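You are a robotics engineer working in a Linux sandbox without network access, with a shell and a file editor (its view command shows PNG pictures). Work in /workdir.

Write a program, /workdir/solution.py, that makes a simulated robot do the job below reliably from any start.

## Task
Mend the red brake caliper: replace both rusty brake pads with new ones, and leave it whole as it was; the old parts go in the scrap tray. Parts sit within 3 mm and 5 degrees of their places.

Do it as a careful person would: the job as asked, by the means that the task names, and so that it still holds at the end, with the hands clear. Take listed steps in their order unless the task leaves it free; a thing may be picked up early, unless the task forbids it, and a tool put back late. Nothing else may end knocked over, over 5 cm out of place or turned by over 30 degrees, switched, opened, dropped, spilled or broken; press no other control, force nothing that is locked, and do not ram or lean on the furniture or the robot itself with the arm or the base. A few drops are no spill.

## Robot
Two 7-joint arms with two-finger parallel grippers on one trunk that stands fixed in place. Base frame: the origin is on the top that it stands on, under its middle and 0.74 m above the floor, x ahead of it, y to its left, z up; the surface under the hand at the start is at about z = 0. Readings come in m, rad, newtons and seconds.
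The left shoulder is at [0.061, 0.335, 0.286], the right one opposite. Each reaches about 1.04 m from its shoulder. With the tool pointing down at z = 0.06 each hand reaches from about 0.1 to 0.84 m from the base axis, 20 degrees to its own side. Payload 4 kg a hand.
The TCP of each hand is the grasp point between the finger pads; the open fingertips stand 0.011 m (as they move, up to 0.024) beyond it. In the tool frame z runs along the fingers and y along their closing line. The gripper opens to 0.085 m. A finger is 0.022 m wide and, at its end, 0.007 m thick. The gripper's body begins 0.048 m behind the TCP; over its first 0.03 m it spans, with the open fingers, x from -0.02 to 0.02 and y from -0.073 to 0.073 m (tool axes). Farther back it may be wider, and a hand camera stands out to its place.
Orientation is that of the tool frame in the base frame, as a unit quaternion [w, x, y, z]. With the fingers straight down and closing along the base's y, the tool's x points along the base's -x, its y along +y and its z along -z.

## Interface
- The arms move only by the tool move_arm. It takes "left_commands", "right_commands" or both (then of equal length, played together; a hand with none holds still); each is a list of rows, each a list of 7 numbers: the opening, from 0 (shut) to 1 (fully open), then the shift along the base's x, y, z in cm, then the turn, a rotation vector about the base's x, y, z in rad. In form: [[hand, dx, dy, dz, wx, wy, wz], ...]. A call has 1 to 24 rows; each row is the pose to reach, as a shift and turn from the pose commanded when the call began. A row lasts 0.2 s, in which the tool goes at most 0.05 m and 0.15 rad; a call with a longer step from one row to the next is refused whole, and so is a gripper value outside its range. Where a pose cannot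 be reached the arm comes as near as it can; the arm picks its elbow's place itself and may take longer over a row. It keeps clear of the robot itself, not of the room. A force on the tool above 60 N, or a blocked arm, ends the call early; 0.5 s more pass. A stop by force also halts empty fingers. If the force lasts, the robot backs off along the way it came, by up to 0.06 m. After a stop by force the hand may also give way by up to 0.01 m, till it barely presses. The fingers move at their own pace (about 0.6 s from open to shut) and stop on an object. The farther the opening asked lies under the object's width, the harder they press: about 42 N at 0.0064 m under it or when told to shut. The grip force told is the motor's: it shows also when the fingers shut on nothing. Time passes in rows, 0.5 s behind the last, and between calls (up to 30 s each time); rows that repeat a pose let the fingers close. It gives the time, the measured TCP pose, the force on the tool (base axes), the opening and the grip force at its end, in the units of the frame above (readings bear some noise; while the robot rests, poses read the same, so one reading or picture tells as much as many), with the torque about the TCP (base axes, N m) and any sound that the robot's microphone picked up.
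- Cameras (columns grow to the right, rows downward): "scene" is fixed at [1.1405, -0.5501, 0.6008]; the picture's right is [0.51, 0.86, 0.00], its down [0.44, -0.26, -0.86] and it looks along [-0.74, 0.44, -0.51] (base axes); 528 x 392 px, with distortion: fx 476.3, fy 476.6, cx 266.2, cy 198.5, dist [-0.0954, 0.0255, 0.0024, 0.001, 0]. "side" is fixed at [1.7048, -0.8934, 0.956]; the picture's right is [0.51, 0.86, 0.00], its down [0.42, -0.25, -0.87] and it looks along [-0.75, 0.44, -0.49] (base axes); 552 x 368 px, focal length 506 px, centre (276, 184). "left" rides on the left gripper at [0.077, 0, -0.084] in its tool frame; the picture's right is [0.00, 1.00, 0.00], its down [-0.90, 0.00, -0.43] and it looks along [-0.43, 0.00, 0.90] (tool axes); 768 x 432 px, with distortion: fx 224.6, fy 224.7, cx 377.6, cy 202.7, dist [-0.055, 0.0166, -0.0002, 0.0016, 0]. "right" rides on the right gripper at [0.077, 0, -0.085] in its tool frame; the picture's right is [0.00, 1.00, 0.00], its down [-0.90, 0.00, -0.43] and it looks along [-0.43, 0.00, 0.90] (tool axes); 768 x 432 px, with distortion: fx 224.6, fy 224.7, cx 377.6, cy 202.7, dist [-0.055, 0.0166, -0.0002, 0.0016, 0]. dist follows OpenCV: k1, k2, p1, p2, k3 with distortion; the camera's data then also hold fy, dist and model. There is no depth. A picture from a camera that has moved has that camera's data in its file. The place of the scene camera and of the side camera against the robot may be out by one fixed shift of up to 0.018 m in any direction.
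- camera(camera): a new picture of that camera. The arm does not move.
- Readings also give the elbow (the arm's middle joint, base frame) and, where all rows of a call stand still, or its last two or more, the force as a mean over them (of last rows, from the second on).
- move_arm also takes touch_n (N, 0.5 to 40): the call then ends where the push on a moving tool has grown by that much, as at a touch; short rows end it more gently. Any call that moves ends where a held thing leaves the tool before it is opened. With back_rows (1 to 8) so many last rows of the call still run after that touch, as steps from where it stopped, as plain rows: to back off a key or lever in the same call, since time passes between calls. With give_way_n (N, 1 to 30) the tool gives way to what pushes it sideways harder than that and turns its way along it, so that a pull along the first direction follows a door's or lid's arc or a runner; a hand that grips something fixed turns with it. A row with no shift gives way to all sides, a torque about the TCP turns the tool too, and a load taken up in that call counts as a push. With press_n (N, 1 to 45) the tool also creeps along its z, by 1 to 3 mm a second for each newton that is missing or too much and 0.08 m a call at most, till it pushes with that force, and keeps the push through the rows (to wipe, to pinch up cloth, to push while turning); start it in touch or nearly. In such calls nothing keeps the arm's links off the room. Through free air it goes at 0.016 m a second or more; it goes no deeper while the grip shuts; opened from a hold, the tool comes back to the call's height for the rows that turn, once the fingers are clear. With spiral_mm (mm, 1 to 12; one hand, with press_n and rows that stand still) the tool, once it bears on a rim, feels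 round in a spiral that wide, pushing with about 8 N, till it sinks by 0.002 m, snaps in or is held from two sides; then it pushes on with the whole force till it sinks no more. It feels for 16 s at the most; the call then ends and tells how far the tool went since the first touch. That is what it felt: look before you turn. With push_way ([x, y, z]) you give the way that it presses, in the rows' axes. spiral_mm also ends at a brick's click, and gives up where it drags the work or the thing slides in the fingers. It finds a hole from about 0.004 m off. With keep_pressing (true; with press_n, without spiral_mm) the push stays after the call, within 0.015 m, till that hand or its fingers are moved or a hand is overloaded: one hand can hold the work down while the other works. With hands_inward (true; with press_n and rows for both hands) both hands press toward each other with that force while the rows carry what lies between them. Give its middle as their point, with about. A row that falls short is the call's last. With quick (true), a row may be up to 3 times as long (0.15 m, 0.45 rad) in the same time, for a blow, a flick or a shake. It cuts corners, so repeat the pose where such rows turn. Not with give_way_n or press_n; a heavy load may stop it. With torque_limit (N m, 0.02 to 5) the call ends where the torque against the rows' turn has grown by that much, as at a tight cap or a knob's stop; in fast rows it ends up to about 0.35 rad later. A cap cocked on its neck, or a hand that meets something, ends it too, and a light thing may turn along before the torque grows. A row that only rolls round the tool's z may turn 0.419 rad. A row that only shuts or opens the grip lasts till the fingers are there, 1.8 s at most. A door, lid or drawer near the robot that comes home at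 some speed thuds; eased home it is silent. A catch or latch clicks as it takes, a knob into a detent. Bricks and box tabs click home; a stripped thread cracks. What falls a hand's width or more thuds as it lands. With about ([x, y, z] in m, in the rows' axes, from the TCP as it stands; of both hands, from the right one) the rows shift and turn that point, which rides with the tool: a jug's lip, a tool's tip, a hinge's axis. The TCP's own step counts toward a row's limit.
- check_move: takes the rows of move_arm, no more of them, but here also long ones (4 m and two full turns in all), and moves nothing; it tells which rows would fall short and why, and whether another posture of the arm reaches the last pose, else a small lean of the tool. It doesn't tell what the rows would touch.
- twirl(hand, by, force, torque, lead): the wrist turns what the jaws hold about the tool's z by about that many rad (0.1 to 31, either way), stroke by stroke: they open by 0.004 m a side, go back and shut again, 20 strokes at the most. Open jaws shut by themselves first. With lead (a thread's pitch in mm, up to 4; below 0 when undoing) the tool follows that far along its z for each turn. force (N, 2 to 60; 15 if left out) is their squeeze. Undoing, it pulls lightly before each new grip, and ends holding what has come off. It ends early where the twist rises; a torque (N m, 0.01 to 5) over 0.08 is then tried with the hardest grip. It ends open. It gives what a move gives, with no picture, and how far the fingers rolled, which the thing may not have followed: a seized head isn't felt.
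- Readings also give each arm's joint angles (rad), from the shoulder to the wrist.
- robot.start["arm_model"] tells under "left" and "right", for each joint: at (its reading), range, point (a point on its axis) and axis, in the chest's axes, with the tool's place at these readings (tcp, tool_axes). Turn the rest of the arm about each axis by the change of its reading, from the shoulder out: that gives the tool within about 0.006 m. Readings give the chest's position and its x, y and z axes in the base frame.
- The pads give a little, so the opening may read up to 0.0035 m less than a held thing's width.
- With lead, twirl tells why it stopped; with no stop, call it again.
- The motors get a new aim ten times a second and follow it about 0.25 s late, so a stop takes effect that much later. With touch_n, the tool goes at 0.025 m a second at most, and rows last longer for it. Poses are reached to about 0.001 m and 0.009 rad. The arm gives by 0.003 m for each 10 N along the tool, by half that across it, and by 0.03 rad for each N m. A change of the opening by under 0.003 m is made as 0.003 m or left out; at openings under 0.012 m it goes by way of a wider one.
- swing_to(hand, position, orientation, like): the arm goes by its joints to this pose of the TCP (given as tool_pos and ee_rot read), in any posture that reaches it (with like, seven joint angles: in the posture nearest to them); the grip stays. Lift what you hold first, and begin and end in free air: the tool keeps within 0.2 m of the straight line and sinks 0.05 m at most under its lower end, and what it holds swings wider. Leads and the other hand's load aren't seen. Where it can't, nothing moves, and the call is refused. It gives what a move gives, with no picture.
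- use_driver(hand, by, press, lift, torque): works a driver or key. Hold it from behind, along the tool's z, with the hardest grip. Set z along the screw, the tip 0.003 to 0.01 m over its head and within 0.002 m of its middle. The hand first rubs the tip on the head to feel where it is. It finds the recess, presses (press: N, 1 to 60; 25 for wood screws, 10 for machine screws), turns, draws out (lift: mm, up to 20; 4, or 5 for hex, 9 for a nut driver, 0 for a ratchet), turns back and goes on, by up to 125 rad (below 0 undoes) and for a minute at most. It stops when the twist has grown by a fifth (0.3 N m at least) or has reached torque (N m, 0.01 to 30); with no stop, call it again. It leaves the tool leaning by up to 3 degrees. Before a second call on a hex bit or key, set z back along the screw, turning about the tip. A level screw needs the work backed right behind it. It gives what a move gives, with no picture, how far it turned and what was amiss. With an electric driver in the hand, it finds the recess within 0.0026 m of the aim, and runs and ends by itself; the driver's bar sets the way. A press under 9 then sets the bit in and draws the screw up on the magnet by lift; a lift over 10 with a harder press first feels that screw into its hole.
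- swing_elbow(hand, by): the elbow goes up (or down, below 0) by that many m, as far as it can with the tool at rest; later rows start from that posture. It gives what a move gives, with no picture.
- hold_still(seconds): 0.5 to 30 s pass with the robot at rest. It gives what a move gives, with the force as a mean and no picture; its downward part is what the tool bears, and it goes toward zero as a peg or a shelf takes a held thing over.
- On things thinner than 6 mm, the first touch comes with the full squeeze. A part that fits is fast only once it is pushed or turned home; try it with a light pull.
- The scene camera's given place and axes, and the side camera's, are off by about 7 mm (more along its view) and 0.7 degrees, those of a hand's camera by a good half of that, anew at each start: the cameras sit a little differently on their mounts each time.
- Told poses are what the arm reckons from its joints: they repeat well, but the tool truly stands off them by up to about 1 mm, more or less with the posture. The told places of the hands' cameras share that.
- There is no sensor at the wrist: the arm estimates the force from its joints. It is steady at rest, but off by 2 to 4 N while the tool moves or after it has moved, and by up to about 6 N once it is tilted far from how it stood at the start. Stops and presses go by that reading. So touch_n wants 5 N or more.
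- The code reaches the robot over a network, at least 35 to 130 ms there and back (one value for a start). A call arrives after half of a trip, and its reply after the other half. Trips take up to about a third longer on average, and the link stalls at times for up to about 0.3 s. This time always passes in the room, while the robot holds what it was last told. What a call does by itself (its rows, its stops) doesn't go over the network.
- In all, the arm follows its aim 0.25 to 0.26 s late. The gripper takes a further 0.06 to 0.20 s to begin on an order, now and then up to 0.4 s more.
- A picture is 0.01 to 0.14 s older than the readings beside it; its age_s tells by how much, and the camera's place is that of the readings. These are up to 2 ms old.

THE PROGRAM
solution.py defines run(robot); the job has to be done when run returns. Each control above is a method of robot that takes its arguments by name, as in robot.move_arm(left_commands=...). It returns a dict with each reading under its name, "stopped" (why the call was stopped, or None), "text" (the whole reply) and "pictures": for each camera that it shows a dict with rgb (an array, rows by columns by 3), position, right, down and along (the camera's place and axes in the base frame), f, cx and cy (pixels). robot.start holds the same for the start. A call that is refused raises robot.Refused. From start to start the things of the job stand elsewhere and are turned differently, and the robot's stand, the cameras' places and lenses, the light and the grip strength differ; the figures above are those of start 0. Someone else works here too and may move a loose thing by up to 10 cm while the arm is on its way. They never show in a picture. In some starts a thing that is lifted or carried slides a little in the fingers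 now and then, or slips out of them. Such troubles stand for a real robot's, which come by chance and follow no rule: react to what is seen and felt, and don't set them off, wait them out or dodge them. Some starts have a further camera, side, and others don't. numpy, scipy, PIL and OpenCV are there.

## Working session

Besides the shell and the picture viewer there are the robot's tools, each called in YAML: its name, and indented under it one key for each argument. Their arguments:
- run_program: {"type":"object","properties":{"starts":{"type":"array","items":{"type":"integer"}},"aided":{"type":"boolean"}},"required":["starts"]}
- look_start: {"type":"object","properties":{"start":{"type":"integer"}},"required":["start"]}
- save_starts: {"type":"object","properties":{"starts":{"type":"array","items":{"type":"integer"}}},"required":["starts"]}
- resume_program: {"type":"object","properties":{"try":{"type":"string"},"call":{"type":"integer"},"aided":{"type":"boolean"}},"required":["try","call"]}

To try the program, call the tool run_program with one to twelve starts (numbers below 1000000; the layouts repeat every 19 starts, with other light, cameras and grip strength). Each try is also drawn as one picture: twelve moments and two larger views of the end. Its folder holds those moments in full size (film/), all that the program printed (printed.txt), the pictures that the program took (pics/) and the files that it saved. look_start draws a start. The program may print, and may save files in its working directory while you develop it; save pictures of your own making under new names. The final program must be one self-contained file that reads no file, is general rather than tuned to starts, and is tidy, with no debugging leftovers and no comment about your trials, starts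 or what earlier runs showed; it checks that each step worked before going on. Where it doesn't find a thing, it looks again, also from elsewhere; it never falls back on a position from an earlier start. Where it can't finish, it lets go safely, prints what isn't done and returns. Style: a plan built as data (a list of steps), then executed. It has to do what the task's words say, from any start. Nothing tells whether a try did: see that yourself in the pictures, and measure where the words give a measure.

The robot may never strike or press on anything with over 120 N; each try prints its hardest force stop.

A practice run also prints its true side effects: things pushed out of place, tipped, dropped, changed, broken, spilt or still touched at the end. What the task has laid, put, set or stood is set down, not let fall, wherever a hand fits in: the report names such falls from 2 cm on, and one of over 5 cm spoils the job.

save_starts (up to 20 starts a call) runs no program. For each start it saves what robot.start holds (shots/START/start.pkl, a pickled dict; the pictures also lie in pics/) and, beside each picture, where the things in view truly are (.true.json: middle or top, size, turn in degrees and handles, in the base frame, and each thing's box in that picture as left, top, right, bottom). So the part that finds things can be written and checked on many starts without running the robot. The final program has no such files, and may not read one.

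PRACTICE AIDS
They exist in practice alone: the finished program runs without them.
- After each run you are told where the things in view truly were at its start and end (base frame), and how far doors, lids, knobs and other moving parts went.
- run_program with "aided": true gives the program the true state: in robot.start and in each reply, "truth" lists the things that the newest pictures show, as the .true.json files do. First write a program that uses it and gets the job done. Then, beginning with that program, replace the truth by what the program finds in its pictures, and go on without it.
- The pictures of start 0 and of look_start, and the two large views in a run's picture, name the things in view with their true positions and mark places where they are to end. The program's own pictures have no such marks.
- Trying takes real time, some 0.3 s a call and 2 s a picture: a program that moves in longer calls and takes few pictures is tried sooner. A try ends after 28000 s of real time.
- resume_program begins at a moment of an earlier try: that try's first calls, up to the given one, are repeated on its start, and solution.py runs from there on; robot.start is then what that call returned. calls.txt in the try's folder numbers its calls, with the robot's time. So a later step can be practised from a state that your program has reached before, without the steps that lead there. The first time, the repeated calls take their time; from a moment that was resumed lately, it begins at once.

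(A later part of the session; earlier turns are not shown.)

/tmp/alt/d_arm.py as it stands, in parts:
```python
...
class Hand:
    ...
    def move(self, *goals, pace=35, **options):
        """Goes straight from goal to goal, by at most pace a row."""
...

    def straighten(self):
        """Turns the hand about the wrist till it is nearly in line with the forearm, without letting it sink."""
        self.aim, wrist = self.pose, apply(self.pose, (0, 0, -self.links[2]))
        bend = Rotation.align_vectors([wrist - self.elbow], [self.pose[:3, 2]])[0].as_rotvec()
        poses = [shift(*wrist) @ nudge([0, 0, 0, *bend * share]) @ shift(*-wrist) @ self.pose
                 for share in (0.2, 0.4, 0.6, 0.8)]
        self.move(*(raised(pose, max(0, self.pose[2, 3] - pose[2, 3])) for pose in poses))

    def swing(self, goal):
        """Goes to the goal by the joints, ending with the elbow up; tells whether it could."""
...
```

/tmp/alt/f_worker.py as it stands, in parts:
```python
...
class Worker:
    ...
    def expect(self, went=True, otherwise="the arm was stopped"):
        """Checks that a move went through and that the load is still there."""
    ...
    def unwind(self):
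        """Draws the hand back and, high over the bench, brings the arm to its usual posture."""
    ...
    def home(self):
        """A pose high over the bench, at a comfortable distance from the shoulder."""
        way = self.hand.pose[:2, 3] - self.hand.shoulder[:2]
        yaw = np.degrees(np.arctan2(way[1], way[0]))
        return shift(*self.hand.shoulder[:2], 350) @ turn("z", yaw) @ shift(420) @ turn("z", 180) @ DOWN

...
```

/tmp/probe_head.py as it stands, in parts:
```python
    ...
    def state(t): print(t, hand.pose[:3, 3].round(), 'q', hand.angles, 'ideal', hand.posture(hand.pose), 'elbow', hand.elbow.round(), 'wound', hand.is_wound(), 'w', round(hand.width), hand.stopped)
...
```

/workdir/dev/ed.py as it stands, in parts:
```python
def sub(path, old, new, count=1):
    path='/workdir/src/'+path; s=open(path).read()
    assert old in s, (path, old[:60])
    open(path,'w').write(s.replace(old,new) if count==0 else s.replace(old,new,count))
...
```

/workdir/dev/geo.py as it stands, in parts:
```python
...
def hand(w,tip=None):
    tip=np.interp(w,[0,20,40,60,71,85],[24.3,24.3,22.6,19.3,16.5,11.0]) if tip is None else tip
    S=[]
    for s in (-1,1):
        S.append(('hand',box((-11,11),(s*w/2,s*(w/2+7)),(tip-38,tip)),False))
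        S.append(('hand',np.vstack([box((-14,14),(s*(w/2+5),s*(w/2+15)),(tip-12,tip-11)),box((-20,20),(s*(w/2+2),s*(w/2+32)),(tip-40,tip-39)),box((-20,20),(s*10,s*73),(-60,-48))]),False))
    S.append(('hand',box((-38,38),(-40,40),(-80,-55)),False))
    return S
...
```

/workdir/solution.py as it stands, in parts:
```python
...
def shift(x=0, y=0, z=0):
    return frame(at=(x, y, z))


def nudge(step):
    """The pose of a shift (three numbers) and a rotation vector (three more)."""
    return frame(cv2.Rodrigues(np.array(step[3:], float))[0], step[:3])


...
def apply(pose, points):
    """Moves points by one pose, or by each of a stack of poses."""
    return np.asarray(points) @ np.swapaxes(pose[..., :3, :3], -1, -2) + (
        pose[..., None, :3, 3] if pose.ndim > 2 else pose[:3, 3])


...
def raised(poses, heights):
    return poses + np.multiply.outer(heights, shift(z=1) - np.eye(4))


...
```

```bash
cd /workdir && cat src/g_job.py
```

```text
# ------------------------------------------------------------------------------------------ job

LENS_PLAY = 4, 4, 8, 0.008, 0.008, 0.008

# How well the pictures bear out a pose.
Sight = namedtuple("Sight", "merit pose")


class Job:
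    """What is known of the bench, and the steps of the repair."""

    def __init__(self, robot):
        self.robot, self.worker = robot, None
        self.hands = [Hand(robot, side) for side in ("left", "right")]
        self.caliper, self.rack = Thing("caliper", caliper_shape()), Thing("rack", rack_shape())
        self.tray = Thing("scrap tray", tray_shape())
        self.parts = {part.name: part for part in (
            Clip("clip"), Spring("spring"), Pin("first pin"), Pin("second pin"), Pad("first old pad", *OLD_PAD),
            Pad("second old pad", *OLD_PAD), Pad("first new pad", *NEW_PAD), Pad("second new pad", *NEW_PAD))}
        body = Thing("robot", body_shape([hand.shoulder for hand in self.hands]), np.eye(4))
        self.bench = Bench(body, [self.caliper, self.rack, self.tray, *self.parts.values()])

    # Finding the furniture

    def survey(self):
        """Finds the caliper, the rack and the tray, and learns how the hand camera sits on its mount."""
        for hand in self.hands:
            hand.move(raised(hand.aim, max(0, 420 - hand.aim[2, 3])))
        views = next(filter(None, map(self.overview, self.sightings())), None)
        if not views:
            raise GiveUp("the caliper was not found")
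        self.bench.learn(views)
        self.find_stand(self.tray, views)
        self.find_rack(views)
        self.bench.learn(views)
        close = self.worker.look(apply(self.caliper.pose, (0, 0, 70)), 165, 4, self.caliper)
        clip, merits = self.parts["clip"], []
        for _ in range(2):
            self.caliper.pose = self.caliper.pose @ turn("z", 180)
            self.fill_seats()
            merits.append(search(clip, close, self.bench.others(clip), [clip.seat], np.eye(3), FLAT)[1])
        self.caliper.pose = self.caliper.pose @ turn("z", 180 * (merits[0] > merits[1]))
        self.fill_seats()
        if self.calibrate(views + close, (6, 4, 3, 2, 2)) < 0.45:
            raise GiveUp("the caliper does not look as expected")
        self.fill_seats()
        self.bench.learn(views + close)

    def sightings(self):
        """Places where the caliper may stand, from one camera after the other."""
        for name in ("scene", *self.robot.start["pictures"]):
            view = View(self.robot.camera(camera=name)["pictures"][name])
            view.tones -= view.wood()
            for pose in self.bench.patches(self.caliper, np.nan_to_num(self.bench.paint(view, "red", 60), nan=1), 2):
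                if min(norm(pose[:2, 3] - hand.shoulder[:2]) for hand in self.hands) < 700:
                    yield pose

    def overview(self, guess):
        """Looks at a place from high up with the nearer arm; gives the views if the caliper is there."""
        hand, idle = sorted(self.hands, key=lambda hand: norm(guess[:2, 3] - hand.shoulder[:2]))
        self.worker = Worker(hand, self.bench)
        idle.swing(shift(400, idle.shoulder[1], 420) @ turn("z", 180) @ DOWN)
        hand.swing(shift(400, hand.shoulder[1], 380) @ turn("z", 180) @ DOWN)
        views = self.worker.look(guess[:3, 3] + (0, 0, 40), 430, 3)
        guesses = around(guess, range(-60, 61, 20), range(0, 180, 15))
        if views:
            search(self.caliper, views, [], guesses, np.eye(3), 8 * FLAT)
            turned = [Thing("caliper", self.caliper.solids, self.caliper.pose @ turn("z", yaw)) for yaw in (0, 90)]
            fits = [refine(thing, list(map(copy, views)), [], thing.pose, 8 * FLAT, LENS_PLAY, (8, 6, 4, 3))[0]
                    for thing in turned]
            self.caliper.pose = self.caliper.pose @ turn("z", 90 * np.argmax(fits))
            if self.calibrate(views, (8, 6, 4, 3)) > 0.5:
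                return views
        self.caliper.pose = None

    def calibrate(self, views, reaches):
        """Fits the caliper and the camera's seat on its mount to the views, and tells how well that went."""
        caliper = self.caliper
        fit, move = refine(caliper, views, self.bench.others(caliper), caliper.pose, 8 * FLAT, LENS_PLAY, reaches)
        self.worker.lens = self.worker.lens @ move
        return fit

    def fill_seats(self):
        seats = {"clip": shift(-41, 0, 106), "spring": shift(z=84), "first pin": shift(2, -PIN_Y, PIN_Z),
                 "second pin": shift(2, PIN_Y, PIN_Z)}
        for name, yaw in (("first", 180), ("second", 0)):
            seats[name + " old pad"] = seats[name + " new pad"] = turn("z", yaw) @ shift(-26, 0, 40)
        for name, part in self.parts.items():
            part.seat = self.caliper.pose @ seats[name]
            part.pose = part.pose if "new" in name else part.seat

    def find_stand(self, thing, views, colour="steel", merit=0.14):
        """Finds the rack or the tray as a gap in the wood with its telling colour; else looks from other places."""
        mark = Thing(thing.name, [solid for solid in thing.solids if solid.colour == colour])
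        for offset in (-300, 0), (300, 0), (0, -200), (0, 200), None:
            thing.pose, others, sights = None, self.bench.others(thing), []
            for patch in self.bench.patches(thing, ~(self.bench.wood | self.bench.footprints(others))):
                gain, _ = search(thing, views, others, around(patch, [0], range(0, 360, 30)), np.eye(3), 8 * FLAT)
                fit = best_fit(thing, views, others, scatter(thing.pose), 5 * FLAT)
                _, match = search(mark, views, [thing, *others], [thing.pose], np.eye(3), 0 * FLAT)
                sights.append(Sight(gain * fit * match, thing.pose))
            best = max(sights, key=lambda sight: sight.merit)
            thing.pose = best.pose if best.merit > merit else None
            if thing.pose is not None:
                return
            if offset:
                views = views + self.worker.look(apply(self.caliper.pose, (*offset, 0)), 420, 1)
                self.bench.learn(views)
        raise GiveUp(f"the {thing.name} was not found")

    def find_rack(self, views):
        """Finds the rack with the new pads in it; the nearer pad is the first."""
        pads = [solid.moved(slot) for slot in RACK_SLOTS for solid in pad_shape(*NEW_PAD)]
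        loaded = Thing("rack", rack_shape() + pads)
        self.find_stand(loaded, views, "blue", 0.05)
        self.rack.pose = loaded.pose
        slots = sorted(loaded.pose @ RACK_SLOTS, key=lambda slot: norm(slot[:3, 3] - self.worker.hand.shoulder))
        self.parts["first new pad"].pose, self.parts["second new pad"].pose = slots

    def track_tray(self, views):
        """Follows the tray if it has been moved, and tells whether it has stayed in its place."""
        tray, before, contents = self.tray, self.tray.pose, self.in_tray()
        for attempt in range(4):
            if attempt:
                views = self.worker.look(apply(before, tray.middle), 260 + 50 * attempt, 2, tray)
                guesses = around(before, range(-140, 141, 20), range(-75, 76, 15))
                others = self.bench.others(tray, *contents)
                search(tray, views, others, guesses, np.eye(3), 8 * FLAT, self.bench.is_bare)
            if self.refit_tray(views):
                break
        else:
            self.find_stand(tray, views)
        stayed = norm(apply(before, tray.corners) - apply(tray.pose, tray.corners), axis=1).max() < 10
        for part in () if stayed else contents:
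            part.pose = tray.pose @ inv(before) @ part.pose
        return stayed

    def refit_tray(self, views):
        """Fits the tray to the views if they show it about where it is believed to be, and tells whether they do."""
        tray, before = self.tray, self.tray.pose
        seen = best_fit(tray, views, self.bench.others(tray), scatter(before), 4 * FLAT) > 0.45
        tray.pose = tray.pose if seen else before
        return seen

    def in_tray(self):
        return [part for part in self.parts.values() if part is not self.worker.held and self.is_scrapped(part)]

    # Finding the parts

    def find(self, part, sides):
        """Looks from so many sides where the part should be, then around there, then all over the bench."""
        expected, under, look = part.pose, part.centre * (1, 1, 0), self.worker.look
        if self.measure(part, look(part.centre, 170, sides, part)):
            return
        elsewhere = [(thing.centre, 400, 2000) for thing in (self.caliper, self.rack, self.tray)]
        for place, distance, within in (under, 280, 170), (under, 420, 2000), *elsewhere:
            part.pose, views = expected, look(place, distance, 3, part)
            self.bench.learn(views)
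            hints = self.hints(part, views, within)
            for _ in range(3):
                merit, part.pose = self.spot(part, views, hints)
                if merit == -np.inf:
                    break
                hints = hints[norm(hints[:, :2] - part.centre[:2], axis=1) > part.radius]
                if self.measure(part, look(part.centre, 170, 4, part)):
                    return
        raise GiveUp(f"the {part.name} was not found")

    def hints(self, part, views, within):
        """Places around the part where the views show its colour, and nothing else accounts for that."""
        self.refit_tray(views)
        others = self.bench.others(part)
        evidence = (Evidence(view, part, others, part.centre[None], within, self.bench.is_bare) for view in views)
        hints = np.vstack([np.zeros((0, 6)), *(e.hints(60) for e in evidence)])
        hints = hints[np.unique(np.rint(hints[:, :3] / 8), axis=0, return_index=True)[1]]
        return hints[norm(hints[:, :2] - part.centre[:2], axis=1) < within + part.radius]

    def spot(self, part, views, hints):
        """The merit and the pose in which the part, lying in some way at one of the hints, best explains the views."""
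        others, is_bare, sights = self.bench.others(part), self.bench.is_bare, [self.probe(part, views)]
        for lie in part.lies if len(hints) else ():
            places = hints[:, :3] + hints[:, 3:] * (1, 1, 0) * apply(lie, part.middle)[2]
            guesses = [shift(*place) @ turn("z", yaw) @ lie for place in places for yaw in range(0, 360, 20)]
            search(part, views, others, guesses, np.eye(3), FREE * (8, 8, 8, 10, 10, 10), is_bare)
            if search(part, views, others, part.doubles(), np.eye(3), FREE * (4, 4, 4, 6, 6, 6), is_bare)[0] > 0.08:
                free, landing = part.pose, self.bench.landing(part, raised(part.toppled()[0][0], 25), 50)
                if landing is not None:
                    search(part, views, others, [landing], np.eye(3), 8 * FLAT, is_bare)
                sights += [self.judge(part, views, [start]) for start in (free, part.pose)]
        return max(sights, key=lambda sight: sight.merit)

    def probe(self, part, views):
        """The merit and the pose of a pin that the views show in its hole; no merit otherwise."""
        others, axes, believed = self.bench.others(part), part.seat[:3, :3], part.pose
        if isinstance(part, Pin):
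            gain = search(part, views, others, part.lodgings(), axes, ALONG + SLACK, self.bench.is_bare)[0]
            starts = [part.pose @ shift(slide) for slide in (0, -2, 2, -4.5, 4.5)]
            merit = best_fit(part, views, others, starts, ALONG + SLACK, axes, (3, 2, 2)) + 2 * gain
            out = part.stand_out()
            if merit > 0.85 and out is not None:
                return Sight(merit, part.in_hole(max(out, 0), *part.tilts() * (out > 30)))
        return Sight(-np.inf, believed)

    def measure(self, part, views):
        """Fits the part to close views, and tells whether they bear that out."""
        believed, seats = part.pose, [part.seat] if norm(part.seat[:2, 3] - part.pose[:2, 3]) < 30 else []
        if part.centre[2] > 50:
            merit, part.pose = self.probe(part, views)
            if merit > 0:
                return True
        landings = [self.bench.landing(part, pose, 40) for pose, tilt in part.toppled() if tilt < 65]
        guesses = [believed, *(pose for pose in landings if pose is not None)]
        search(part, views, self.bench.others(part), guesses, np.eye(3), 4 * FREE, self.bench.is_bare)
        sight = self.judge(part, views, [part.pose, believed, *seats])
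        if sight.merit < max(1.3, part.MERIT + 0.6) and not part.is_seated():
            part.pose = believed
            sight = max(sight, self.spot(part, views, self.hints(part, views, 70)), key=lambda sight: sight.merit)
        if isinstance(part, Pin):
            other_way = [sight.pose @ turn("z", 180) @ shift(slide) for slide in (0, -4, 4)]
            sight = max(sight, self.judge(part, views, other_way), key=lambda sight: sight.merit)
        part.pose = min((sight.pose @ twin for twin in part.TWINS), key=lambda twin: norm(gap(twin, believed)[3:]))
        return sight.merit > (0.5 if part.is_seated() else part.MERIT) or self.measure_tipped(part, views)

    def measure_tipped(self, part, views):
        """Fits a spring that lies tipped on the pads. It mirrors the caliper then, so only its outline tells."""
        others = self.bench.others(part)
        return isinstance(part, Spring) and best_fit(part, views, others, part.lodgings(), 2 * FREE) > 0.65

    def judge(self, part, views, starts):
        """Fits the part freely, then to its seat or onto what it lies on if it is near."""
        others, is_bare = self.bench.others(part), self.bench.is_bare
        fit = best_fit(part, views, others, starts, 2 * FREE)
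        free, (level, tilt) = part.pose, part.toppled()[0]
        landing = self.bench.landing(part, level, 6)
        if part.is_seated() or part.is_at(raised(part.seat, -4), 3, 8):  # Nothing can lie deeper than its seat.
            part.pose = part.seat
        elif tilt < 15 and landing is not None:
            search(part, views, others, [landing], np.eye(3), 2 * FLAT, is_bare)
            resting = best_fit(part, views, others, [part.pose], 2 * FLAT, reaches=(3, 2, 2)) + 0.15
            fit, part.pose = (resting, part.pose) if resting > fit else (fit, free)
        sinking = apply(raised(part.pose, -np.arange(40)), part.hull)
        room = self.bench.clearance(sinking, others, hilly=False).min(1)
        adrift = max(-sinking[0, :, 2].min(), -room[0] - 5, np.argmax(np.r_[room, 0] < 0.5), 4) - 4
        gain = search(part, views, others, [part.pose], np.eye(3), 0 * FREE, is_bare)[0]
        return Sight(fit + 2 * gain - adrift / 6, part.pose)

    def is_out(self, part):
        """Whether the part lies low, beside the caliper."""
        points = apply(inv(self.caliper.pose) @ part.pose, part.hull)
        return points[:, 2].min() < 8 and np.abs(points[:, :2]).max(1).min() > 70

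    def is_scrapped(self, part):
        points = apply(inv(self.tray.pose) @ part.pose, part.hull)
        return np.all(np.abs(points[:, :2]) < (87, 67)) and points[:, 2].min() < 15
< truncated lines 257-278 >
...             raise Mishap(f"the {part.name} is not where it was")
            part.pose = planned
        worker.grasp(part, grip)
        worker.lift()

    def put_aside(self, part):
        """Sets the part on a free bit of the bench, as near as can be to lying ready to be fitted."""
        worker, ready = self.worker, part.rests[0]
        grips = [worker.grip] if worker.held else list(worker.reachable(part, part.pose, part.grips))
        fitting = [grip._replace(cost=choice.cost) for grip, sitting in part.bench_grips([ready], 75)
                   if grip.exact and (choice := worker.pair(part, [sitting], *part.targets()))]
        righting = [grip for grip, _ in part.bench_grips([ready, *part.leans], 50)]
        stages = (fitting, ready), *itertools.product((righting, part.grips[:60]), part.lies)

        def is_handy(goal):
            """Whether the part can be seen there and taken again, even if it comes to lie a little off."""
            jogs = [shift(*goal[:3, 3] + (x, y, 0)) @ turn("z", x * y / 9) @ frame(goal[:3, :3])
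                    for x in both(6) for y in both(6)]
            offers = (worker.reachable(part, jog, wanted) for jog in jogs)
            takes = (worker.pair(part, offer, *part.targets()) if wanted is fitting else any(offer) for offer in offers)
            return all(takes) and len(Worker(worker.hand, self.bench).viewpoints(goal[:3, 3], 170, 2, part)) == 2

        if not worker.held:
            part.been.append(part.centre)
        for wanted, rest in stages if grips else ():
            goals, costs = self.bench.spots(part, rest, self.caliper.centre, worker.hand.shoulder)
            if not wanted or not len(goals):
                continue
            costs += np.min([grip.cost + worker.hand.strain(goals @ grip.pose) for grip in wanted], 0)
            choice = worker.pair(part, grips, goals[:, None], costs + part.visits(goals[:, :3, 3]), True, is_handy)
            if choice:
                self.take(part, choice.grip)
                worker.go(hover(choice.goal @ worker.grip.pose))
                return worker.set_down(choice.goal)
        self.drag(part)

    def drag(self, part):
        """Puts the shut fingers on a loose part that they cannot get around, and draws it toward where they can."""
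        worker, hand = self.worker, self.worker.hand
        steps = np.vstack([ring((0, 0), length, 24) for length in (35, 70, 110, 160, 220)])
        ways = np.array([[shift(*step * share) @ part.pose for share in np.linspace(1, 0, 7)] for step in steps])
        room = self.bench.clearance(apply(raised(ways, 3), part.hull), self.bench.others(part), far=3).min(-1)
        ends = apply(ways[:, 0], part.middle[None])[:, 0]
        brink = np.maximum(70 - self.bench.distance(self.bench.free)[self.bench.cells(ends)], 0)
        drawbacks = part.visits(ends) + brink / 10
        grips = [grip for grip, _ in (*part.bench_grips([part.pose], 18), *part.bench_grips(part.rests[:1], 50))]
        havens = [k for k in np.flatnonzero((room[:, 0] > 2) & (drawbacks == 0))
                  if any(worker.reachable(part, ways[k, 0], grips[:60]))]
        stretch = np.abs(norm(ends[:, :2] - hand.shoulder[:2], axis=1) - 450)
        remaining = norm(steps[:, None] - steps[havens], axis=2).min(1) if havens else stretch
        costs = drawbacks + remaining / 15 + norm(steps, axis=1) / 50 + room[:, -1] - room.min(1)
        choice = not worker.held and part.centre[2] < 45 and worker.choose(part, part.touches(), ways, costs)
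        if not choice or part.visits(part.centre[None]) > 6:
            self.bench.slope(part.centre)
        worker.expect(choice, f"there is no way to move the {part.name}")
        hand.opening, start = 0, part.pose @ choice.grip.pose
        worker.go(hover(start))
        worker.feel(raised(start, 20), raised(start, -8), force=6, pace=3)
        hand.move(choice.goal @ inv(part.pose) @ hand.aim, pace=5, press_n=8, push_way=[0, 0, -1])
        part.pose = choice.goal
        part.been.append(part.centre)
        worker.expect(hand.move(hover(hand.pose), pace=10))

    def scrap(self, pad):
        """Leans the pad into a clear part of the tray and lets it slide off the fingers."""
        worker, goals, costs = self.worker, [], []
        if not worker.held:
            self.track_tray(worker.look(self.tray.centre, 230, 1, self.tray))
        for x, y, yaw, side in itertools.product(range(-40, 41, 10), (-12, 0, 12), range(0, 360, 30), SIDES):
            flat = shift(x, y, 4) @ turn("z", yaw) @ pad.rests[1 + (side < 0)]
            margin = (np.array([81, 61]) - np.abs(apply(flat, pad.corners)[:, :2])).min()
            place = apply(self.tray.pose, (x, y, 5))
            crowding = sum(max(0, 80 - norm(place - other.centre)) for other in self.in_tray())
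            for lean in (0, 45, 55) if margin > 4 else ():
                goals.append([self.tray.pose @ raised(flat, 2) @ turn("y", -side * lean)])
                costs.append(max(0, 12 - margin) / 5 + crowding / 10 + (40 - abs(x)) / 20 + (lean > 45))
        choice = worker.choose(pad, pad.grips, goals, costs, True)
        if not choice:
            return self.put_aside(pad)
        self.take(pad, choice.grip)
        worker.go(hover(choice.goal @ worker.grip.pose))
        if self.track_tray([worker.picture()]):
            worker.set_down(choice.goal)

    def fetch(self, part):
        """Takes the part so that it can be fitted and gives the goal; else sets it down for a new grip."""
        worker, grips = self.worker, [grip for grip in part.grips if grip.exact]
        choice = (not worker.held or worker.grip.exact) and worker.choose(part, grips, *part.targets())
        if not choice:
            return self.put_aside(part)
        self.take(part, choice.grip)
        return choice.goal

    def fit(self, part):
        """Lowers a pad, the spring or the clip into its seat, shifting it a little when it catches."""
        worker, hand, entry = self.worker, self.worker.hand, part.ENTRY
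        goal = self.fetch(part)
        if goal is None:
            return

        def tool(offset):
            return shift(*part.seat[:3, :3] @ (np.array(offset) + (*trim, 0))) @ goal @ worker.grip.pose

        def height():
            return (hand.pose @ inv(worker.grip.pose))[2, 3] - goal[2, 3]

        for attempt, trim in enumerate([next(part.trims) for _ in range(entry.tries)]):
            worker.feel(tool(entry.way[0]), force=20) if attempt else worker.go(tool(entry.way[0]))
            hand.settle(tool(entry.way[0]))
            if not worker.feel(*map(tool, entry.way[1:]), pace=3):
                continue
            hand.settle(tool(entry.way[-1]))
            hand.heard = ""
            worker.feel(tool((*entry.way[-1][:2], -5)), force=8, pace=2.5)
            press = entry.force and height() < entry.entered and "snap" not in hand.heard
            if press:
                worker.feel(tool((*entry.way[-1][:2], -14)), force=entry.force, pace=2)
            if entry.sound in hand.heard and height() < entry.landed:
                worker.expect(hand.move(raised(hand.pose, 0.5)))
                return worker.release()
            if press:  # A press that fails turns the part in the fingers.
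                break
        worker.grip = worker.grip._replace(exact=False)
        raise Mishap(f"the {part.name} does not go in")

    def work(self, pin, end):
        """Grips a pin that is in its hole, straightens it, and twists it along till it stands out by so much.

        It is put aside if it comes out, or if it hangs by its tip so that it cannot be straightened.
        """
        worker, hand, out = self.worker, self.worker.hand, pin.stand_out()
        head, neck = (51 - np.clip(min(out, end), 0, 4), 11, 7, 17), (23.5, 6, 12, 11)
        holds = (neck, head) if end > 90 else (head, neck)
        for lean, (station, width, lead, swing), share in itertools.product((15, 45), holds, (1, 0.7, 0.45)):
            grips = pin.grips_at(station, width, pitches=range(-lean, lean + 1, 15))
            choice = worker.choose(pin, grips, [pin.stroke(out, end, share * swing)])
            if choice:
                worker.grasp(pin, choice.grip)
                worker.expect(hand.move(choice.goal @ inv(pin.pose) @ hand.aim, pace=4))
                worker.twist(pin.seat, end - out, lead, share * swing)
                if pin.stand_out() is not None:
                    return worker.release()
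                pin.unroll(-hand.pose[:3, 2])
                worker.grip = worker.grip._replace(pose=inv(pin.pose) @ hand.pose, rise=7, exact=False)
                worker.lift()
                break
        worker.expect(worker.held or out > 70, f"the {pin.name} is out of reach")
        self.put_aside(pin)

    def draw(self, pin):
        """Twists the pin out, first by its head, then with the fingers behind the head."""
        out = pin.stand_out()
        if out is None:
            return self.put_aside(pin)
        self.work(pin, 34 if out < 28 else 98)

    def insert(self, pin):
        """Starts the pin in its hole or pushes it on; if it is askew or pushing did not do, twists it on."""
        worker, out = self.worker, pin.stand_out()
        if out is None:
            return self.start(pin)
        if out > pin.pushed_from - 3 or norm(pin.tilts()) > 4:
            pin.pushed_from = np.inf
            return self.work(pin, max(out - 30, 0) - 0.5)
        pin.pushed_from, pin.pose = out, pin.in_hole(out)
        knuckles = [grip._replace(pose=grip.pose @ shift(y=2), opening=0) for grip in pin.grips_at(68, 0, depth=15)]
        choice = worker.choose(pin, knuckles, [pin.stroke(out, -7, 0)])
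        worker.expect(choice, f"the {pin.name} is out of reach")
        worker.hand.opening = 0
        worker.go(hover(pin.pose @ choice.grip.pose))
        worker.approach(pin.pose @ choice.grip.pose)
        worker.shove(pin.seat, out + 5)
        pin.pose = pin.seat
        worker.expect(worker.hand.move(hover(worker.hand.aim), pace=10))

    def start(self, pin):
        """Feels the tip into the hole, and twists the pin in till the hole bears it."""
        worker, hand = self.worker, self.worker.hand
        goal = self.fetch(pin)
        if goal is None:
            return
        worker.go(raised(goal, 10) @ worker.grip.pose)
        for z, y in itertools.islice(pin.trims, 6):
            before = shift(*pin.seat[:3, :3] @ (0, y, z)) @ goal
            worker.feel(before @ worker.grip.pose, force=25)
            hand.settle(before @ worker.grip.pose)
            worker.feel(before @ shift(-20) @ worker.grip.pose, force=7, pace=2)
            if (inv(pin.seat) @ pin.pose)[0, 3] < 86.7:
                worker.twist(pin.pose, 48 - (inv(pin.seat) @ pin.pose)[0, 3], 7, 14)
                slides = [pin.pose @ shift(slide) for slide in range(0, 41, 2)]
                _, match = search(pin, [worker.picture()], self.bench.others(pin), slides, pin.pose[:3, :3], SLACK)
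                if match > 0.6 and (inv(pin.seat) @ pin.pose)[0, 3] < 80:
                    pin.pushed_from = np.inf
                    return worker.release()
                break
        worker.feel(goal @ worker.grip.pose, force=40)
        worker.grip = worker.grip._replace(exact=False)
        raise Mishap(f"the {pin.name} does not go in")

    # Running the plan

    def perform(self, step):
        """Looks and acts in turn till the part is seen to be where the step wants it."""
        part, worker, trouble = self.parts[step.part], self.worker, None
        worker.hand.troubles.clear()
        for _ in range(36):
            try:
                if worker.hand.is_wound():
                    worker.unwind()
                if not worker.held:
                    self.find(part, 4 if trouble else 2)
                    if step.is_done(self, part):
                        return
                step.act(self, part)
            except Mishap as mishap:
                trouble = mishap
                self.recover()
        raise GiveUp(trouble or f"the {part.name} did not stay in place")

    def recover(self):
        """Gets the hand clear after a mishap. It keeps a load that it still has, unless that is stuck."""
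        worker, hand = self.worker, self.worker.hand
        part, up = worker.held, raised(hand.aim, np.clip(180 - hand.aim[2, 3], 0, 70))
        stuck = isinstance(part, Pin) and part.stand_out() is not None
        if part and (stuck or not worker.is_holding() or not hand.move(up, pace=8, touch_n=25)):
            hand.jaws(worker.grip.opening)
            worker.held, landing = None, self.bench.landing(part, part.pose, part.centre[2])
            part.pose = part.pose if stuck or landing is None else landing
        if not hand.move(up, pace=8, touch_n=15) and not hand.stopped:
            hand.swing(worker.home())

    def withdraw(self):
        """Sets down whatever is still held, if need be right where it is, and takes the hand away."""
        worker, hand = self.worker, self.worker.hand
        for _ in range(3):
            try:
                if worker.held:
                    self.put_aside(worker.held)
                hand.opening = Hand.WIDE
                return worker.go(worker.home())
            except (Mishap, self.robot.Refused):
                self.recover()
        if worker.held:
            start = hand.aim
            hand.move(raised(start, -start[2, 3]), touch_n=8)
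            hand.jaws(worker.grip.opening)
            hand.move(start, pace=10)


Step = namedtuple("Step", "words part act is_done")

PLAN = [
    Step("pull the clip off", "clip", Job.put_aside, Job.is_out),
    Step("draw the first pin", "first pin", Job.draw, Job.is_out),
    Step("draw the second pin", "second pin", Job.draw, Job.is_out),
    Step("lift the spring off", "spring", Job.put_aside, Job.is_out),
    Step("scrap the first old pad", "first old pad", Job.scrap, Job.is_scrapped),
    Step("scrap the second old pad", "second old pad", Job.scrap, Job.is_scrapped),
    Step("fit the first new pad", "first new pad", Job.fit, Job.is_seated),
    Step("fit the second new pad", "second new pad", Job.fit, Job.is_seated),
    Step("put the spring back", "spring", Job.fit, Job.is_seated),
    Step("push the first pin home", "first pin", Job.insert, Job.is_home),
    Step("push the second pin home", "second pin", Job.insert, Job.is_home),
    Step("snap the clip on", "clip", Job.fit, Job.is_seated),
]


def run(robot):
    job, remaining = Job(robot), list(PLAN)
    try:
        job.survey()
        while remaining:
            job.perform(remaining[0])
            remaining.pop(0)
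        print("Both pads are replaced and the caliper is whole again.")
    except (GiveUp, Mishap, robot.Refused) as reason:
        print(f"Stopped, because {reason}. Not done: {'; '.join(step.words for step in remaining)}.")
    finally:
        if job.worker:
            job.withdraw()
```

```bash
cd /workdir && for r in 059 060 061; do echo == $r; ls runs/${r}_start4018; cat runs/${r}_start4018/printed.txt | cut -c1-220; done; ls dev; ls /tmp/*.py; sed -n 630,645p runs/057_start4018/calls.txt | cut -c1-200; wc -l runs/057_start4018/calls.txt
```

```text
== 059
calls.txt
film
film.png
printed.txt
solution.py
[[-3.05 -2.2  -3.05  0.03 -3.05 -2.04 -3.05]
 [ 3.05  2.2   3.05  2.53  3.05  2.04  3.05]]
start [727.7  99.4 515.4] z [ 0.93 -0.11 -0.35] q [-1.23  0.44  1.15  1.51  2.57 -0.24  0.1 ] ideal [-0.48  0.29  0.    1.49  1.12  0.38  1.84] elbow [128.9 160.1 665.1] wound True w 19.900000000000002
   refused it found no way there; nothing moved
home False
a [727.7  99.4 515.4] z [ 0.93 -0.11 -0.35] q [-1.23  0.44  1.15  1.51  2.57 -0.24  0.1 ] ideal [-0.48  0.29  0.    1.49  1.12  0.38  1.84] elbow [128.9 160.1 665.1] wound True w 19.900000000000002
   refused it found no way there; nothing moved
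here False
b [727.7  99.4 515.4] z [ 0.93 -0.11 -0.35] q [-1.23  0.44  1.15  1.51  2.57 -0.24  0.1 ] ideal [-0.48  0.29  0.    1.49  1.12  0.38  1.84] elbow [128.9 160.1 665.1] wound True w 19.900000000000002
   refused it found no way there; nothing moved
pitch 0.3 None False
   refused it found no way there; nothing moved
pitch 0.3 0 False
   refused it found no way there; nothing moved
pitch -0.3 None False
   refused it found no way there; nothing moved
pitch -0.3 0 False
   refused it found no way there; nothing moved
pitch 0.1 None False
   refused it found no way there; nothing moved
pitch 0.1 0 False
   refused it found no way there; nothing moved
pitch 0.7 None False
   refused it found no way there; nothing moved
pitch 0.7 0 False
   refused it found no way there; nothing moved
pitch 1.2 None False
   refused it found no way there; nothing moved
pitch 1.2 0 False
c [727.7  99.4 515.4] z [ 0.93 -0.11 -0.35] q [-1.23  0.44  1.15  1.51  2.57 -0.24  0.1 ] ideal [-0.48  0.29  0.    1.49  1.12  0.38  1.84] elbow [128.9 160.1 665.1] wound True w 19.900000000000002
== 060
calls.txt
film
film.png
printed.txt
solution.py
start [728.  99. 515.] q [-1.23  0.44  1.15  1.51  2.57 -0.24  0.1 ] ideal [-0.48  0.29  0.    1.49  1.12  0.38  1.84] elbow [129. 160. 665.] wound True w 20 None
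True
rolled [742.  74. 647.] q [-0.17  0.33 -0.43  1.48  2.27  0.51 -1.67] ideal [-0.48  0.29  0.    1.49 -0.81 -0.41  1.27] elbow [191. 313. 686.] wound True w 20 None
   refused
here False
b [742.  74. 647.] q [-0.17  0.33 -0.43  1.48  2.27  0.51 -1.67] ideal [-0.48  0.29  0.    1.49 -0.81 -0.41  1.27] elbow [191. 313. 686.] wound True w 20 None
elbow up [743.  74. 646.] q [-0.17  0.33 -0.43  1.48  2.27  0.51 -1.67] ideal [-0.48  0.29  0.    1.49 -0.8  -0.42  1.27] elbow [191. 313. 685.] wound True w 20 None
   refused
here False
c [743.  74. 646.] q [-0.17  0.33 -0.43  1.48  2.27  0.51 -1.67] ideal [-0.48  0.29  0.    1.49 -0.8  -0.42  1.27] elbow [191. 313. 685.] wound True w 20 None
home True
d [453. 182. 350.] q [-0.33  0.26 -0.03  1.41  0.01  1.47 -0.  ] ideal [-0.36  0.26  0.    1.41 -0.    1.47  0.  ] elbow [165. 300. 692.] wound False w 20 None
== 061
calls.txt
film
film.png
printed.txt
solution.py
start [728.  99. 515.] q [-1.23  0.44  1.15  1.51  2.57 -0.24  0.1 ] ideal [-0.48  0.29  0.    1.49  1.12  0.38  1.84] elbow [129. 160. 665.] wound True w 20 None
   refused
own side False
   refused
lower False
   refused
higher False
a [728.  99. 515.] q [-1.23  0.44  1.15  1.51  2.57 -0.24  0.1 ] ideal [-0.48  0.29  0.    1.49  1.12  0.38  1.84] elbow [129. 160. 665.] wound True w 20 None
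elbow up [728. 100. 515.] q [-1.19  0.41  1.06  1.51  2.79 -0.22 -0.09] ideal [-0.48  0.29  0.    1.49  1.11  0.38  1.84] elbow [132. 175. 670.] wound True w 20 None
   refused
home False
d [728. 100. 515.] q [-1.19  0.41  1.06  1.51  2.79 -0.22 -0.09] ideal [-0.48  0.29  0.    1.49  1.11  0.38  1.84] elbow [132. 175. 670.] wound True w 20 None
base.py
build.sh
builds
cmpreg.py
e1.py
e10.py
e11.py
e12.py
e13.py
e14.py
e15.py
e16.py
e17.py
e18.py
e2.py
e20.py
e21.py
e22.py
e23.py
e24.py
e25.py
e26.py
e27.py
e28.py
e29.py
e3.py
e30.py
e31.py
e32.py
e33.py
e34.py
e34b.py
e4.py
e40.py
e41.py
e42.py
e43.py
e44.py
e45.py
e46.py
e47.py
e48.py
e49.py
e5.py
e50.py
e51.py
e52.py
e53.py
e54.py
e55.py
e56.py
e57.py
e58.py
e59.py
e6.py
e60.py
e61.py
e62.py
e63.py
e64.py
e65.py
e7.py
e8.py
e9.py
ed.py
geo.py
hand0.py
hooks.py
kin.py
lenses.pkl
lg.sh
lib.py
lint.py
lq.sh
m1.py
m2.py
m3.py
mc
mc.py
merits.py
mock.py
mock2.py
mock3.py
mockall.sh
mont.py
moved.py
nudge.py
r2034
r4010
rect.py
regress.py
replay.py
slips.py
sum.py
views.py
/tmp/d5.py
/tmp/d6.py
/tmp/e.py
/tmp/ed1.py
/tmp/ed2.py
/tmp/ed3.py
/tmp/ed4.py
/tmp/ed5.py
/tmp/p.py
/tmp/p1.py
/tmp/probe_head.py
/tmp/r1.py
/tmp/r2.py
/tmp/t.py
/tmp/t2.py
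/tmp/t3.py
/tmp/t4.py
/tmp/t5.py
/tmp/v.py
630 1221.3 s move_arm
631 1222.3 s move_arm
632 1225.6 s move_arm
633 1230.6 s move_arm
634 1235.7 s move_arm
635 1238.2 s move_arm
636 1240.0 s move_arm
637 1242.2 s move_arm
638 1246.0 s move_arm
639 1247.8 s move_arm
640 1250.0 s move_arm
641 1253.9 s move_arm
642 1254.7 s move_arm
643 1255.8 s move_arm
644 1257.3 s move_arm
645 1258.1 s move_arm
974 runs/057_start4018/calls.txt
```

```bash
cd /workdir && cat src/a_core.py; grep -n "class Clip" -A32 src/e_bench.py; grep -n "def tray_shape" -A14 src/b_models.py; grep -n "def clip_shape" -A14 src/b_models.py; sed -n 255,282p src/g_job.py
```

```text
"""Replaces both pads of a brake caliper with one arm and its hand camera.

Lengths are millimetres and poses are 4 x 4 matrices in the robot's base frame. The caliper's own
frame stands on the bench under its middle, with x from the clip toward the heads of the pins.
"""
import itertools
from collections import namedtuple
from copy import copy
from functools import cache, cached_property

import cv2
import numpy as np
from numpy.linalg import inv, norm
from scipy.ndimage import maximum_filter1d
from scipy.spatial import ConvexHull
from scipy.spatial.transform import Rotation


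class GiveUp(Exception):
    """The job cannot be carried on."""


class Mishap(Exception):
    """Something slipped, moved or was in the way; the step begins again after a fresh look."""


# ---------------------------------------------------------------------------------------- poses

def frame(axes=np.eye(3), at=(0, 0, 0)):
    pose = np.eye(4)
    pose[:3, :3], pose[:3, 3] = axes, at
    return pose


def shift(x=0, y=0, z=0):
    return frame(at=(x, y, z))


def nudge(step):
    """The pose of a shift (three numbers) and a rotation vector (three more)."""
    return frame(cv2.Rodrigues(np.array(step[3:], float))[0], step[:3])


def turn(axis, degrees):
    return nudge(np.radians(degrees) * np.eye(6)[3 + "xyz".index(axis)])


def apply(pose, points):
    """Moves points by one pose, or by each of a stack of poses."""
    return np.asarray(points) @ np.swapaxes(pose[..., :3, :3], -1, -2) + (
        pose[..., None, :3, 3] if pose.ndim > 2 else pose[:3, 3])


def gap(start, end):
    """The shift and the rotation vector, in base axes, that lead from one pose to another."""
    return np.r_[end[:3, 3] - start[:3, 3], Rotation.from_matrix(end[:3, :3] @ start[:3, :3].T).as_rotvec()]


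def raised(poses, heights):
    return poses + np.multiply.outer(heights, shift(z=1) - np.eye(4))


def blend(start, end, share):
    step = gap(start, end) * share
    return frame(nudge(step)[:3, :3] @ start[:3, :3], start[:3, 3] + step[:3])


def scatter(pose):
    """The pose, and four more a little to its sides."""
    return [pose @ shift(*step) for step in ((0, 0), (5, 0), (-5, 0), (0, 5), (0, -5))]


def around(pose, offsets, yaws):
    """The pose shifted by each pair of the offsets and turned by each of the yaws."""
    return [shift(x, y) @ pose @ turn("z", yaw) for x, y, yaw in itertools.product(offsets, offsets, yaws)]


def wrap(angle):
    return (angle + np.pi) % (2 * np.pi) - np.pi


DOWN = turn("y", 180)
240:class Clip(Part):
241-    """It is fitted by the edges of its tab; otherwise it can be held by the ends of its bar or by its faces."""
242-
243-    TWINS = np.eye(4), turn("z", 180)
244-    TRIMS = (0, 0), (-1.2, 0), (-2.4, 0)
245-    ENTRY = Entry([(-1.5, 0, 30), (-1.5, 0, 19), (0, 0, 19)], entered=12, force=40, landed=12, sound="snap", tries=3)
246-
247-    def __init__(self, name):
248-        def rise(lean):
249-            return min(12, 5 + abs(lean - 90) // 7)
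250-
251-        grips = [Grip(reach_for((0, 0, 8), turn("y", -lean), yaw, 19), 20, 27, rise(lean), cost + (yaw != 0), lean < 40)
252-                 for lean, cost in ((30, 0), (20, 0.8), (45, 0.4), (0, 1), (65, 2), (90, 2), (120, 2))
253-                 for yaw in (0, 180)]
254-        grips += [Grip(reach_for((0, 0, -8), turn("y", -lean), yaw, 12), 72, 82, rise(lean), 3)
255-                  for lean in range(0, 181, 30) for yaw in (0, 180)]
256-        grips += [Grip(reach_for((0, y, z), turn("x", lean), yaw, 17), width, width + 12, 3, 3.5)
257-                  for y, z, width, leans in ((0, 9, 6, range(-60, 61, 30)), (-27, -7, 2, range(30, 181, 30)))
258-                  for lean in leans for yaw in (90, -90)]
259-        super().__init__(name, clip_shape(), grips, [turn("y", 90), np.eye(4), turn("y", 180)])
260-
261-
262-class Spring(Part):
263-    """It is fitted by its knob; otherwise it can be held by the ends or the edges of its long arm."""
264-
265-    TWINS, LEANS, MERIT = (np.eye(4), turn("z", 180)), (turn("y", 35), turn("y", 55)), 1.1
266-    ENTRY = Entry([(0, 0, 30), (0, 0, 12)], entered=0, force=0, landed=1.8, sound="", tries=8)
267-
268-    def __init__(self, name):
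269-        grips = [Grip(reach_for((0, 0, 16), turn("z", yaw) @ turn("y", lean), 0, 18), 14, 26, 3,
270-                      abs(lean) / 20 + yaw / 180, abs(lean) < 30)
271-                 for yaw in (0, 90) for lean in (0, -20, 20, -45, 45)]
272-        grips += [Grip(reach_for((0, 0, 8), turn("y", lean), yaw, 12), 71, 83, 5, 2.5)
128:def tray_shape():
129-    """The outside of the walls mirrors the bench, so the rim is the edge to go by."""
130-    outer = rounded(both(85), both(65), 10)
131-    solids = [Solid("pale", prism(2, (0, 3), outer * 0.97), crisp=False)]
132-    for axis, half in enumerate((85, 65)):
133-        for s in SIDES:
134-            wall = outer[s * outer[:, axis] > half - 4]
135-            solids += [Solid("steel", prism(2, (29, 30), wall)), Solid("wood", prism(2, (0, 29), wall), crisp=False),
136-                       Solid("steel", prism(2, (0, 29), wall * 0.98), crisp=False)]
137-    return solids
138-
139-
140-def fingertip(opening):
141-    """How far the fingertips stand beyond the tool's centre point."""
142-    return np.interp(opening, [20, 40, 60, 71, 85], [24.3, 22.6, 19.3, 16.5, 11])
94:def clip_shape():
95-    """The origin is the middle; the bar runs along y, with its slots downward and the tab on top."""
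96-    solids = [Solid("gold", box(both(3), both(10), (-1, 17))),
97-              Solid("gold", box(both(1.15), both(36), (-8.5, -1))),
98-              Solid("gold", box(both(1.15), both(24.6), (-17, -8)))]
99-    return solids + [Solid("gold", box(both(1.15), (s * 30.4, s * 36), (-17, -8))) for s in SIDES]
100-
101-
102-def spring_shape():
103-    """The origin lies under the knob, level with the feet; the short arm runs along x."""
104-    solids = [Solid("steel", box(both(28.5), both(7), (4.5, 6.5))),
105-              Solid("steel", box(both(8), both(34), (6.5, 8.5))),
106-              Solid("steel", box(both(7), both(7), (6, 22.5)))]
107-    for s in SIDES:
108-        solids += [Solid("steel", box(both(8), (s * 33.5, s * 35.5), (7, 14))),
        points = apply(inv(self.tray.pose) @ part.pose, part.hull)
        return np.all(np.abs(points[:, :2]) < (87, 67)) and points[:, 2].min() < 15

    def is_seated(self, part):
        return part.is_seated()

    def is_home(self, pin):
        """Whether the pin sits in its seat, and was last pushed rather than twisted."""
        return pin.is_seated() and pin.pushed_from < np.inf

    # Moving the parts

    def take(self, part, grip):
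        """Picks the part up; if it lies loose, after a last look at it from just above."""
        worker, planned = self.worker, part.pose
        if worker.held:
            return
        if not part.is_seated():
            worker.hand.opening = Hand.WIDE
            worker.go(hover(part.pose @ grip.pose))
            views, others = [worker.picture()], self.bench.others(part)
            search(part, views, others, [planned], np.eye(3), 6 * FLAT, self.bench.is_bare)
            if best_fit(part, views, others, [planned, part.pose], 3 * FLAT) < 0.35 or not part.is_at(planned, 6, 8):
                raise Mishap(f"the {part.name} is not where it was")
            part.pose = planned
        worker.grasp(part, grip)
        worker.lift()
```

```bash
cd /workdir && tail -22 runs/060_start4018/solution.py; grep -n "swing" runs/057_start4018/calls.txt | head -60; for r in runs/057_*; do echo $r $(grep -c swing_to $r/calls.txt) $(grep -ci refused $r/calls.txt); done; head -40 dev/replay.py
```

```text
        if job.worker:
            job.withdraw()


def run(robot):
    import pickle
    np.set_printoptions(precision=2, suppress=True, linewidth=200)
    class R:
        start = pickle.load(open('/workdir/shots/4018/start.pkl', 'rb')); Refused = robot.Refused; move_arm = robot.move_arm; swing_elbow = robot.swing_elbow
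        def swing_to(**k):
            try: return robot.swing_to(**k)
            except robot.Refused as e: print('   refused'); raise
    hand = Hand(R, 'left'); hand.note(robot.start); hand.aim = hand.pose; hand.opening = 0
    w = Worker(hand, None)
    def state(t): print(t, hand.pose[:3, 3].round(), 'q', hand.angles, 'ideal', hand.posture(hand.pose), 'elbow', hand.elbow.round(), 'wound', hand.is_wound(), 'w', round(hand.width), hand.stopped)
    state('start')
    wrist = apply(hand.pose, (0, 0, -hand.links[2])); axis = (wrist - hand.elbow) / norm(wrist - hand.elbow); P = hand.pose; roll = hand.angles[4]
    print(hand.move(*[shift(*wrist) @ nudge([0, 0, 0, *-axis * roll * s]) @ shift(*-wrist) @ P for s in np.linspace(0.1, 1, 10)])); state('rolled')
    print('here', hand.swing(hand.pose)); state('b')
    hand.note(robot.swing_elbow(hand='left', by=0.2)); hand.aim = hand.pose; state('elbow up')
    print('here', hand.swing(hand.pose)); state('c')
    print('home', hand.swing(w.home())); state('d')
4:4 10.1 s swing_to
5:5 18.0 s swing_to
682:682 1361.9 s swing_to
759:759 1650.8 s swing_to
956:956 2434.9 s swing_to
runs/057_start4014 2 0
runs/057_start4015 3 0
runs/057_start4016 2 0
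runs/057_start4017 2 0
runs/057_start4018 5 0
runs/057_start4019 2 0
runs/057_start4020 2 0
runs/057_start4021 4 0
runs/057_start4022 2 0
runs/057_start4023 2 0
runs/057_start4024 3 0
runs/057_start4025 2 0
exec(open('/workdir/dev/lib.py').read())
class Tape:
    """Feeds a run's pictures back in order."""
    Refused=KeyError
    def __init__(s,run):
        s.start=pickle.load(open(f'/workdir/shots/{run.split("start")[1]}/start.pkl','rb'))
        s.files=sorted((f for f in glob.glob(f'/workdir/runs/{run}/pics/*.png') if '/000_' not in f),key=lambda f:int(os.path.basename(f).split('_')[0])); s.k=0
    def seek(s,n): s.k=[int(os.path.basename(f).split('_')[0]) for f in s.files].index(n)
    def camera(s,camera):
        f=s.files[s.k]; s.k+=1; assert camera in f,(camera,f)
        p=json.load(open(f[:-4]+'.json')); p['rgb']=cv2.imread(f)[...,::-1].copy()
        for h in s.job.hands:
            if h.side==camera: h.pose=h.aim=View(p).pose@inv(h.mount); h.angles=h.posture(h.pose)
        return {'pictures':{camera:p}}
def replay(run):
    tape=Tape(run); job=tape.job=Job(tape)
    for h in job.hands:
        def play(poses,h=h,**k): h.aim=h.pose=poses[-1]; h.angles=h.posture(h.pose); h.width=h.opening; return True
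        h.play=play; h.swing=lambda g,play=play:play([g]); h.is_wound=lambda:False
    job.survey(); return job,tape
```

```bash
cd /workdir && cat > /tmp/ed6.py <<'EOF'
exec(open('dev/ed.py').read())
sub('d_arm.py' if False else 'src/d_arm.py', '''    def straighten(self):
        """Turns the hand about the wrist till it is nearly in line with the forearm, without letting it sink."""
        self.aim, wrist = self.pose, apply(self.pose, (0, 0, -self.links[2]))
        bend = Rotation.align_vectors([wrist - self.elbow], [self.pose[:3, 2]])[0].as_rotvec()
        poses = [shift(*wrist) @ nudge([0, 0, 0, *bend * share]) @ shift(*-wrist) @ self.pose
                 for share in (0.2, 0.4, 0.6, 0.8)]
        self.move(*(raised(pose, max(0, self.pose[2, 3] - pose[2, 3])) for pose in poses))
''', '''    def wrist(self):
        return apply(self.pose, (0, 0, -self.links[2]))

    def pivot(self, rotation, stages):
        """Turns the hand about the wrist by a rotation vector, without letting it sink."""
        self.aim, wrist = self.pose, self.wrist()
        poses = [shift(*wrist) @ nudge([0, 0, 0, *rotation * (k + 1) / stages]) @ shift(*-wrist) @ self.pose
                 for k in range(stages)]
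        self.move(*(raised(pose, max(0, self.pose[2, 3] - pose[2, 3])) for pose in poses))

    def straighten(self):
        """Brings the hand nearly in line with the forearm."""
        self.pivot(0.8 * Rotation.align_vectors([self.wrist() - self.elbow], [self.pose[:3, 2]])[0].as_rotvec(), 4)

    def untwist(self):
        """Rolls the hand back about the forearm by as much as that is twisted."""
        forearm = self.wrist() - self.elbow
        self.pivot(-self.angles[4] * forearm / norm(forearm), 10)
''')
sub('src/f_worker.py', '''            hand.swing(hand.pose)
        self.expect()
''', '''            if not hand.swing(hand.pose):
                hand.untwist()
                hand.swing(self.home())
        self.expect()
''')
EOF
cat dev/ed.py; python3 /tmp/ed6.py; dev/build.sh final; python3 dev/lint.py; diff solution.py dev/builds/solution_057.py; ls runs/057_start4018/pics | tail -40 | tr '\n' ' '
```

```text
def sub(path, old, new, count=1):
    path='/workdir/src/'+path; s=open(path).read()
    assert old in s, (path, old[:60])
    open(path,'w').write(s.replace(old,new) if count==0 else s.replace(old,new,count))
def between(path,a,b,new):
    path='/workdir/src/'+path; s=open(path).read(); i=s.index(a); j=s.index(b,i)
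    open(path,'w').write(s[:i]+new+s[j:])
unused def run
939_left.json 939_left.png 943_left.json 943_left.png 945_left.json 945_left.png 947_left.json 947_left.png 950_left.json 950_left.png 955_left.json 955_left.png 958_left.json 958_left.png 960_left.json 960_left.png 963_left.json 963_left.png 967_left.json 967_left.png 969_left.json 969_left.png 972_left.json 972_left.png 976_left.json 976_left.png 980_left.json 980_left.png 982_left.json 982_left.png 984_left.json 984_left.png 988_left.json 988_left.png 992_left.json 992_left.png 995_left.json 995_left.png 997_left.json 997_left.png Traceback (most recent call last):
  File "/tmp/ed6.py", line 2, in <module>
    sub('d_arm.py' if False else 'src/d_arm.py', '''    def straighten(self):
    ~~~^^^^^^^^^^^^^^^^^^^^^^^^^^^^^^^^^^^^^^^^^^^^^^^^^^^^^^^^^^^^^^^^^^^^^^
            """Turns the hand about the wrist till it is nearly in line with the forearm, without letting it sink."""
            ^^^^^^^^^^^^^^^^^^^^^^^^^^^^^^^^^^^^^^^^^^^^^^^^^^^^^^^^^^^^^^^^^^^^^^^^^^^^^^^^^^^^^^^^^^^^^^^^^^^^^^^^^
    ...<22 lines>...
            self.pivot(-self.angles[4] * forearm / norm(forearm), 10)
            ^^^^^^^^^^^^^^^^^^^^^^^^^^^^^^^^^^^^^^^^^^^^^^^^^^^^^^^^^
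    ''')
    ^^^^
  File "<string>", line 2, in sub
FileNotFoundError: [Errno 2] No such file or directory: '/workdir/src/src/d_arm.py'
```

```bash
cd /workdir && sed -i "s#'d_arm.py' if False else 'src/d_arm.py'#'d_arm.py'#; s#'src/f_worker.py'#'f_worker.py'#" /tmp/ed6.py && python3 /tmp/ed6.py && dev/build.sh final && python3 dev/lint.py && cp solution.py dev/builds/solution_064.py; diff solution.py dev/builds/solution_057.py
cat src/*.py /tmp/probe_head.py > solution.py; cat >> solution.py <<'EOF'
    w.unwind(); state('unwound')
EOF
```

```text
unused def run
664,673d663
<     def wrist(self):
<         return apply(self.pose, (0, 0, -self.links[2]))
< 
<     def pivot(self, rotation, stages):
<         """Turns the hand about the wrist by a rotation vector, without letting it sink."""
<         self.aim, wrist = self.pose, self.wrist()
<         poses = [shift(*wrist) @ nudge([0, 0, 0, *rotation * (k + 1) / stages]) @ shift(*-wrist) @ self.pose
<                  for k in range(stages)]
<         self.move(*(raised(pose, max(0, self.pose[2, 3] - pose[2, 3])) for pose in poses))
< 
675,681c665,670
<         """Brings the hand nearly in line with the forearm."""
<         self.pivot(0.8 * Rotation.align_vectors([self.wrist() - self.elbow], [self.pose[:3, 2]])[0].as_rotvec(), 4)
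< 
<     def untwist(self):
<         """Rolls the hand back about the forearm by as much as that is twisted."""
<         forearm = self.wrist() - self.elbow
<         self.pivot(-self.angles[4] * forearm / norm(forearm), 10)
---
>         """Turns the hand about the wrist till it is nearly in line with the forearm, without letting it sink."""
>         self.aim, wrist = self.pose, apply(self.pose, (0, 0, -self.links[2]))
>         bend = Rotation.align_vectors([wrist - self.elbow], [self.pose[:3, 2]])[0].as_rotvec()
>         poses = [shift(*wrist) @ nudge([0, 0, 0, *bend * share]) @ shift(*-wrist) @ self.pose
>                  for share in (0.2, 0.4, 0.6, 0.8)]
>         self.move(*(raised(pose, max(0, self.pose[2, 3] - pose[2, 3])) for pose in poses))
1170,1172c1159
<             if not hand.swing(hand.pose):
<                 hand.untwist()
<                 hand.swing(self.home())
---
>             hand.swing(hand.pose)
```

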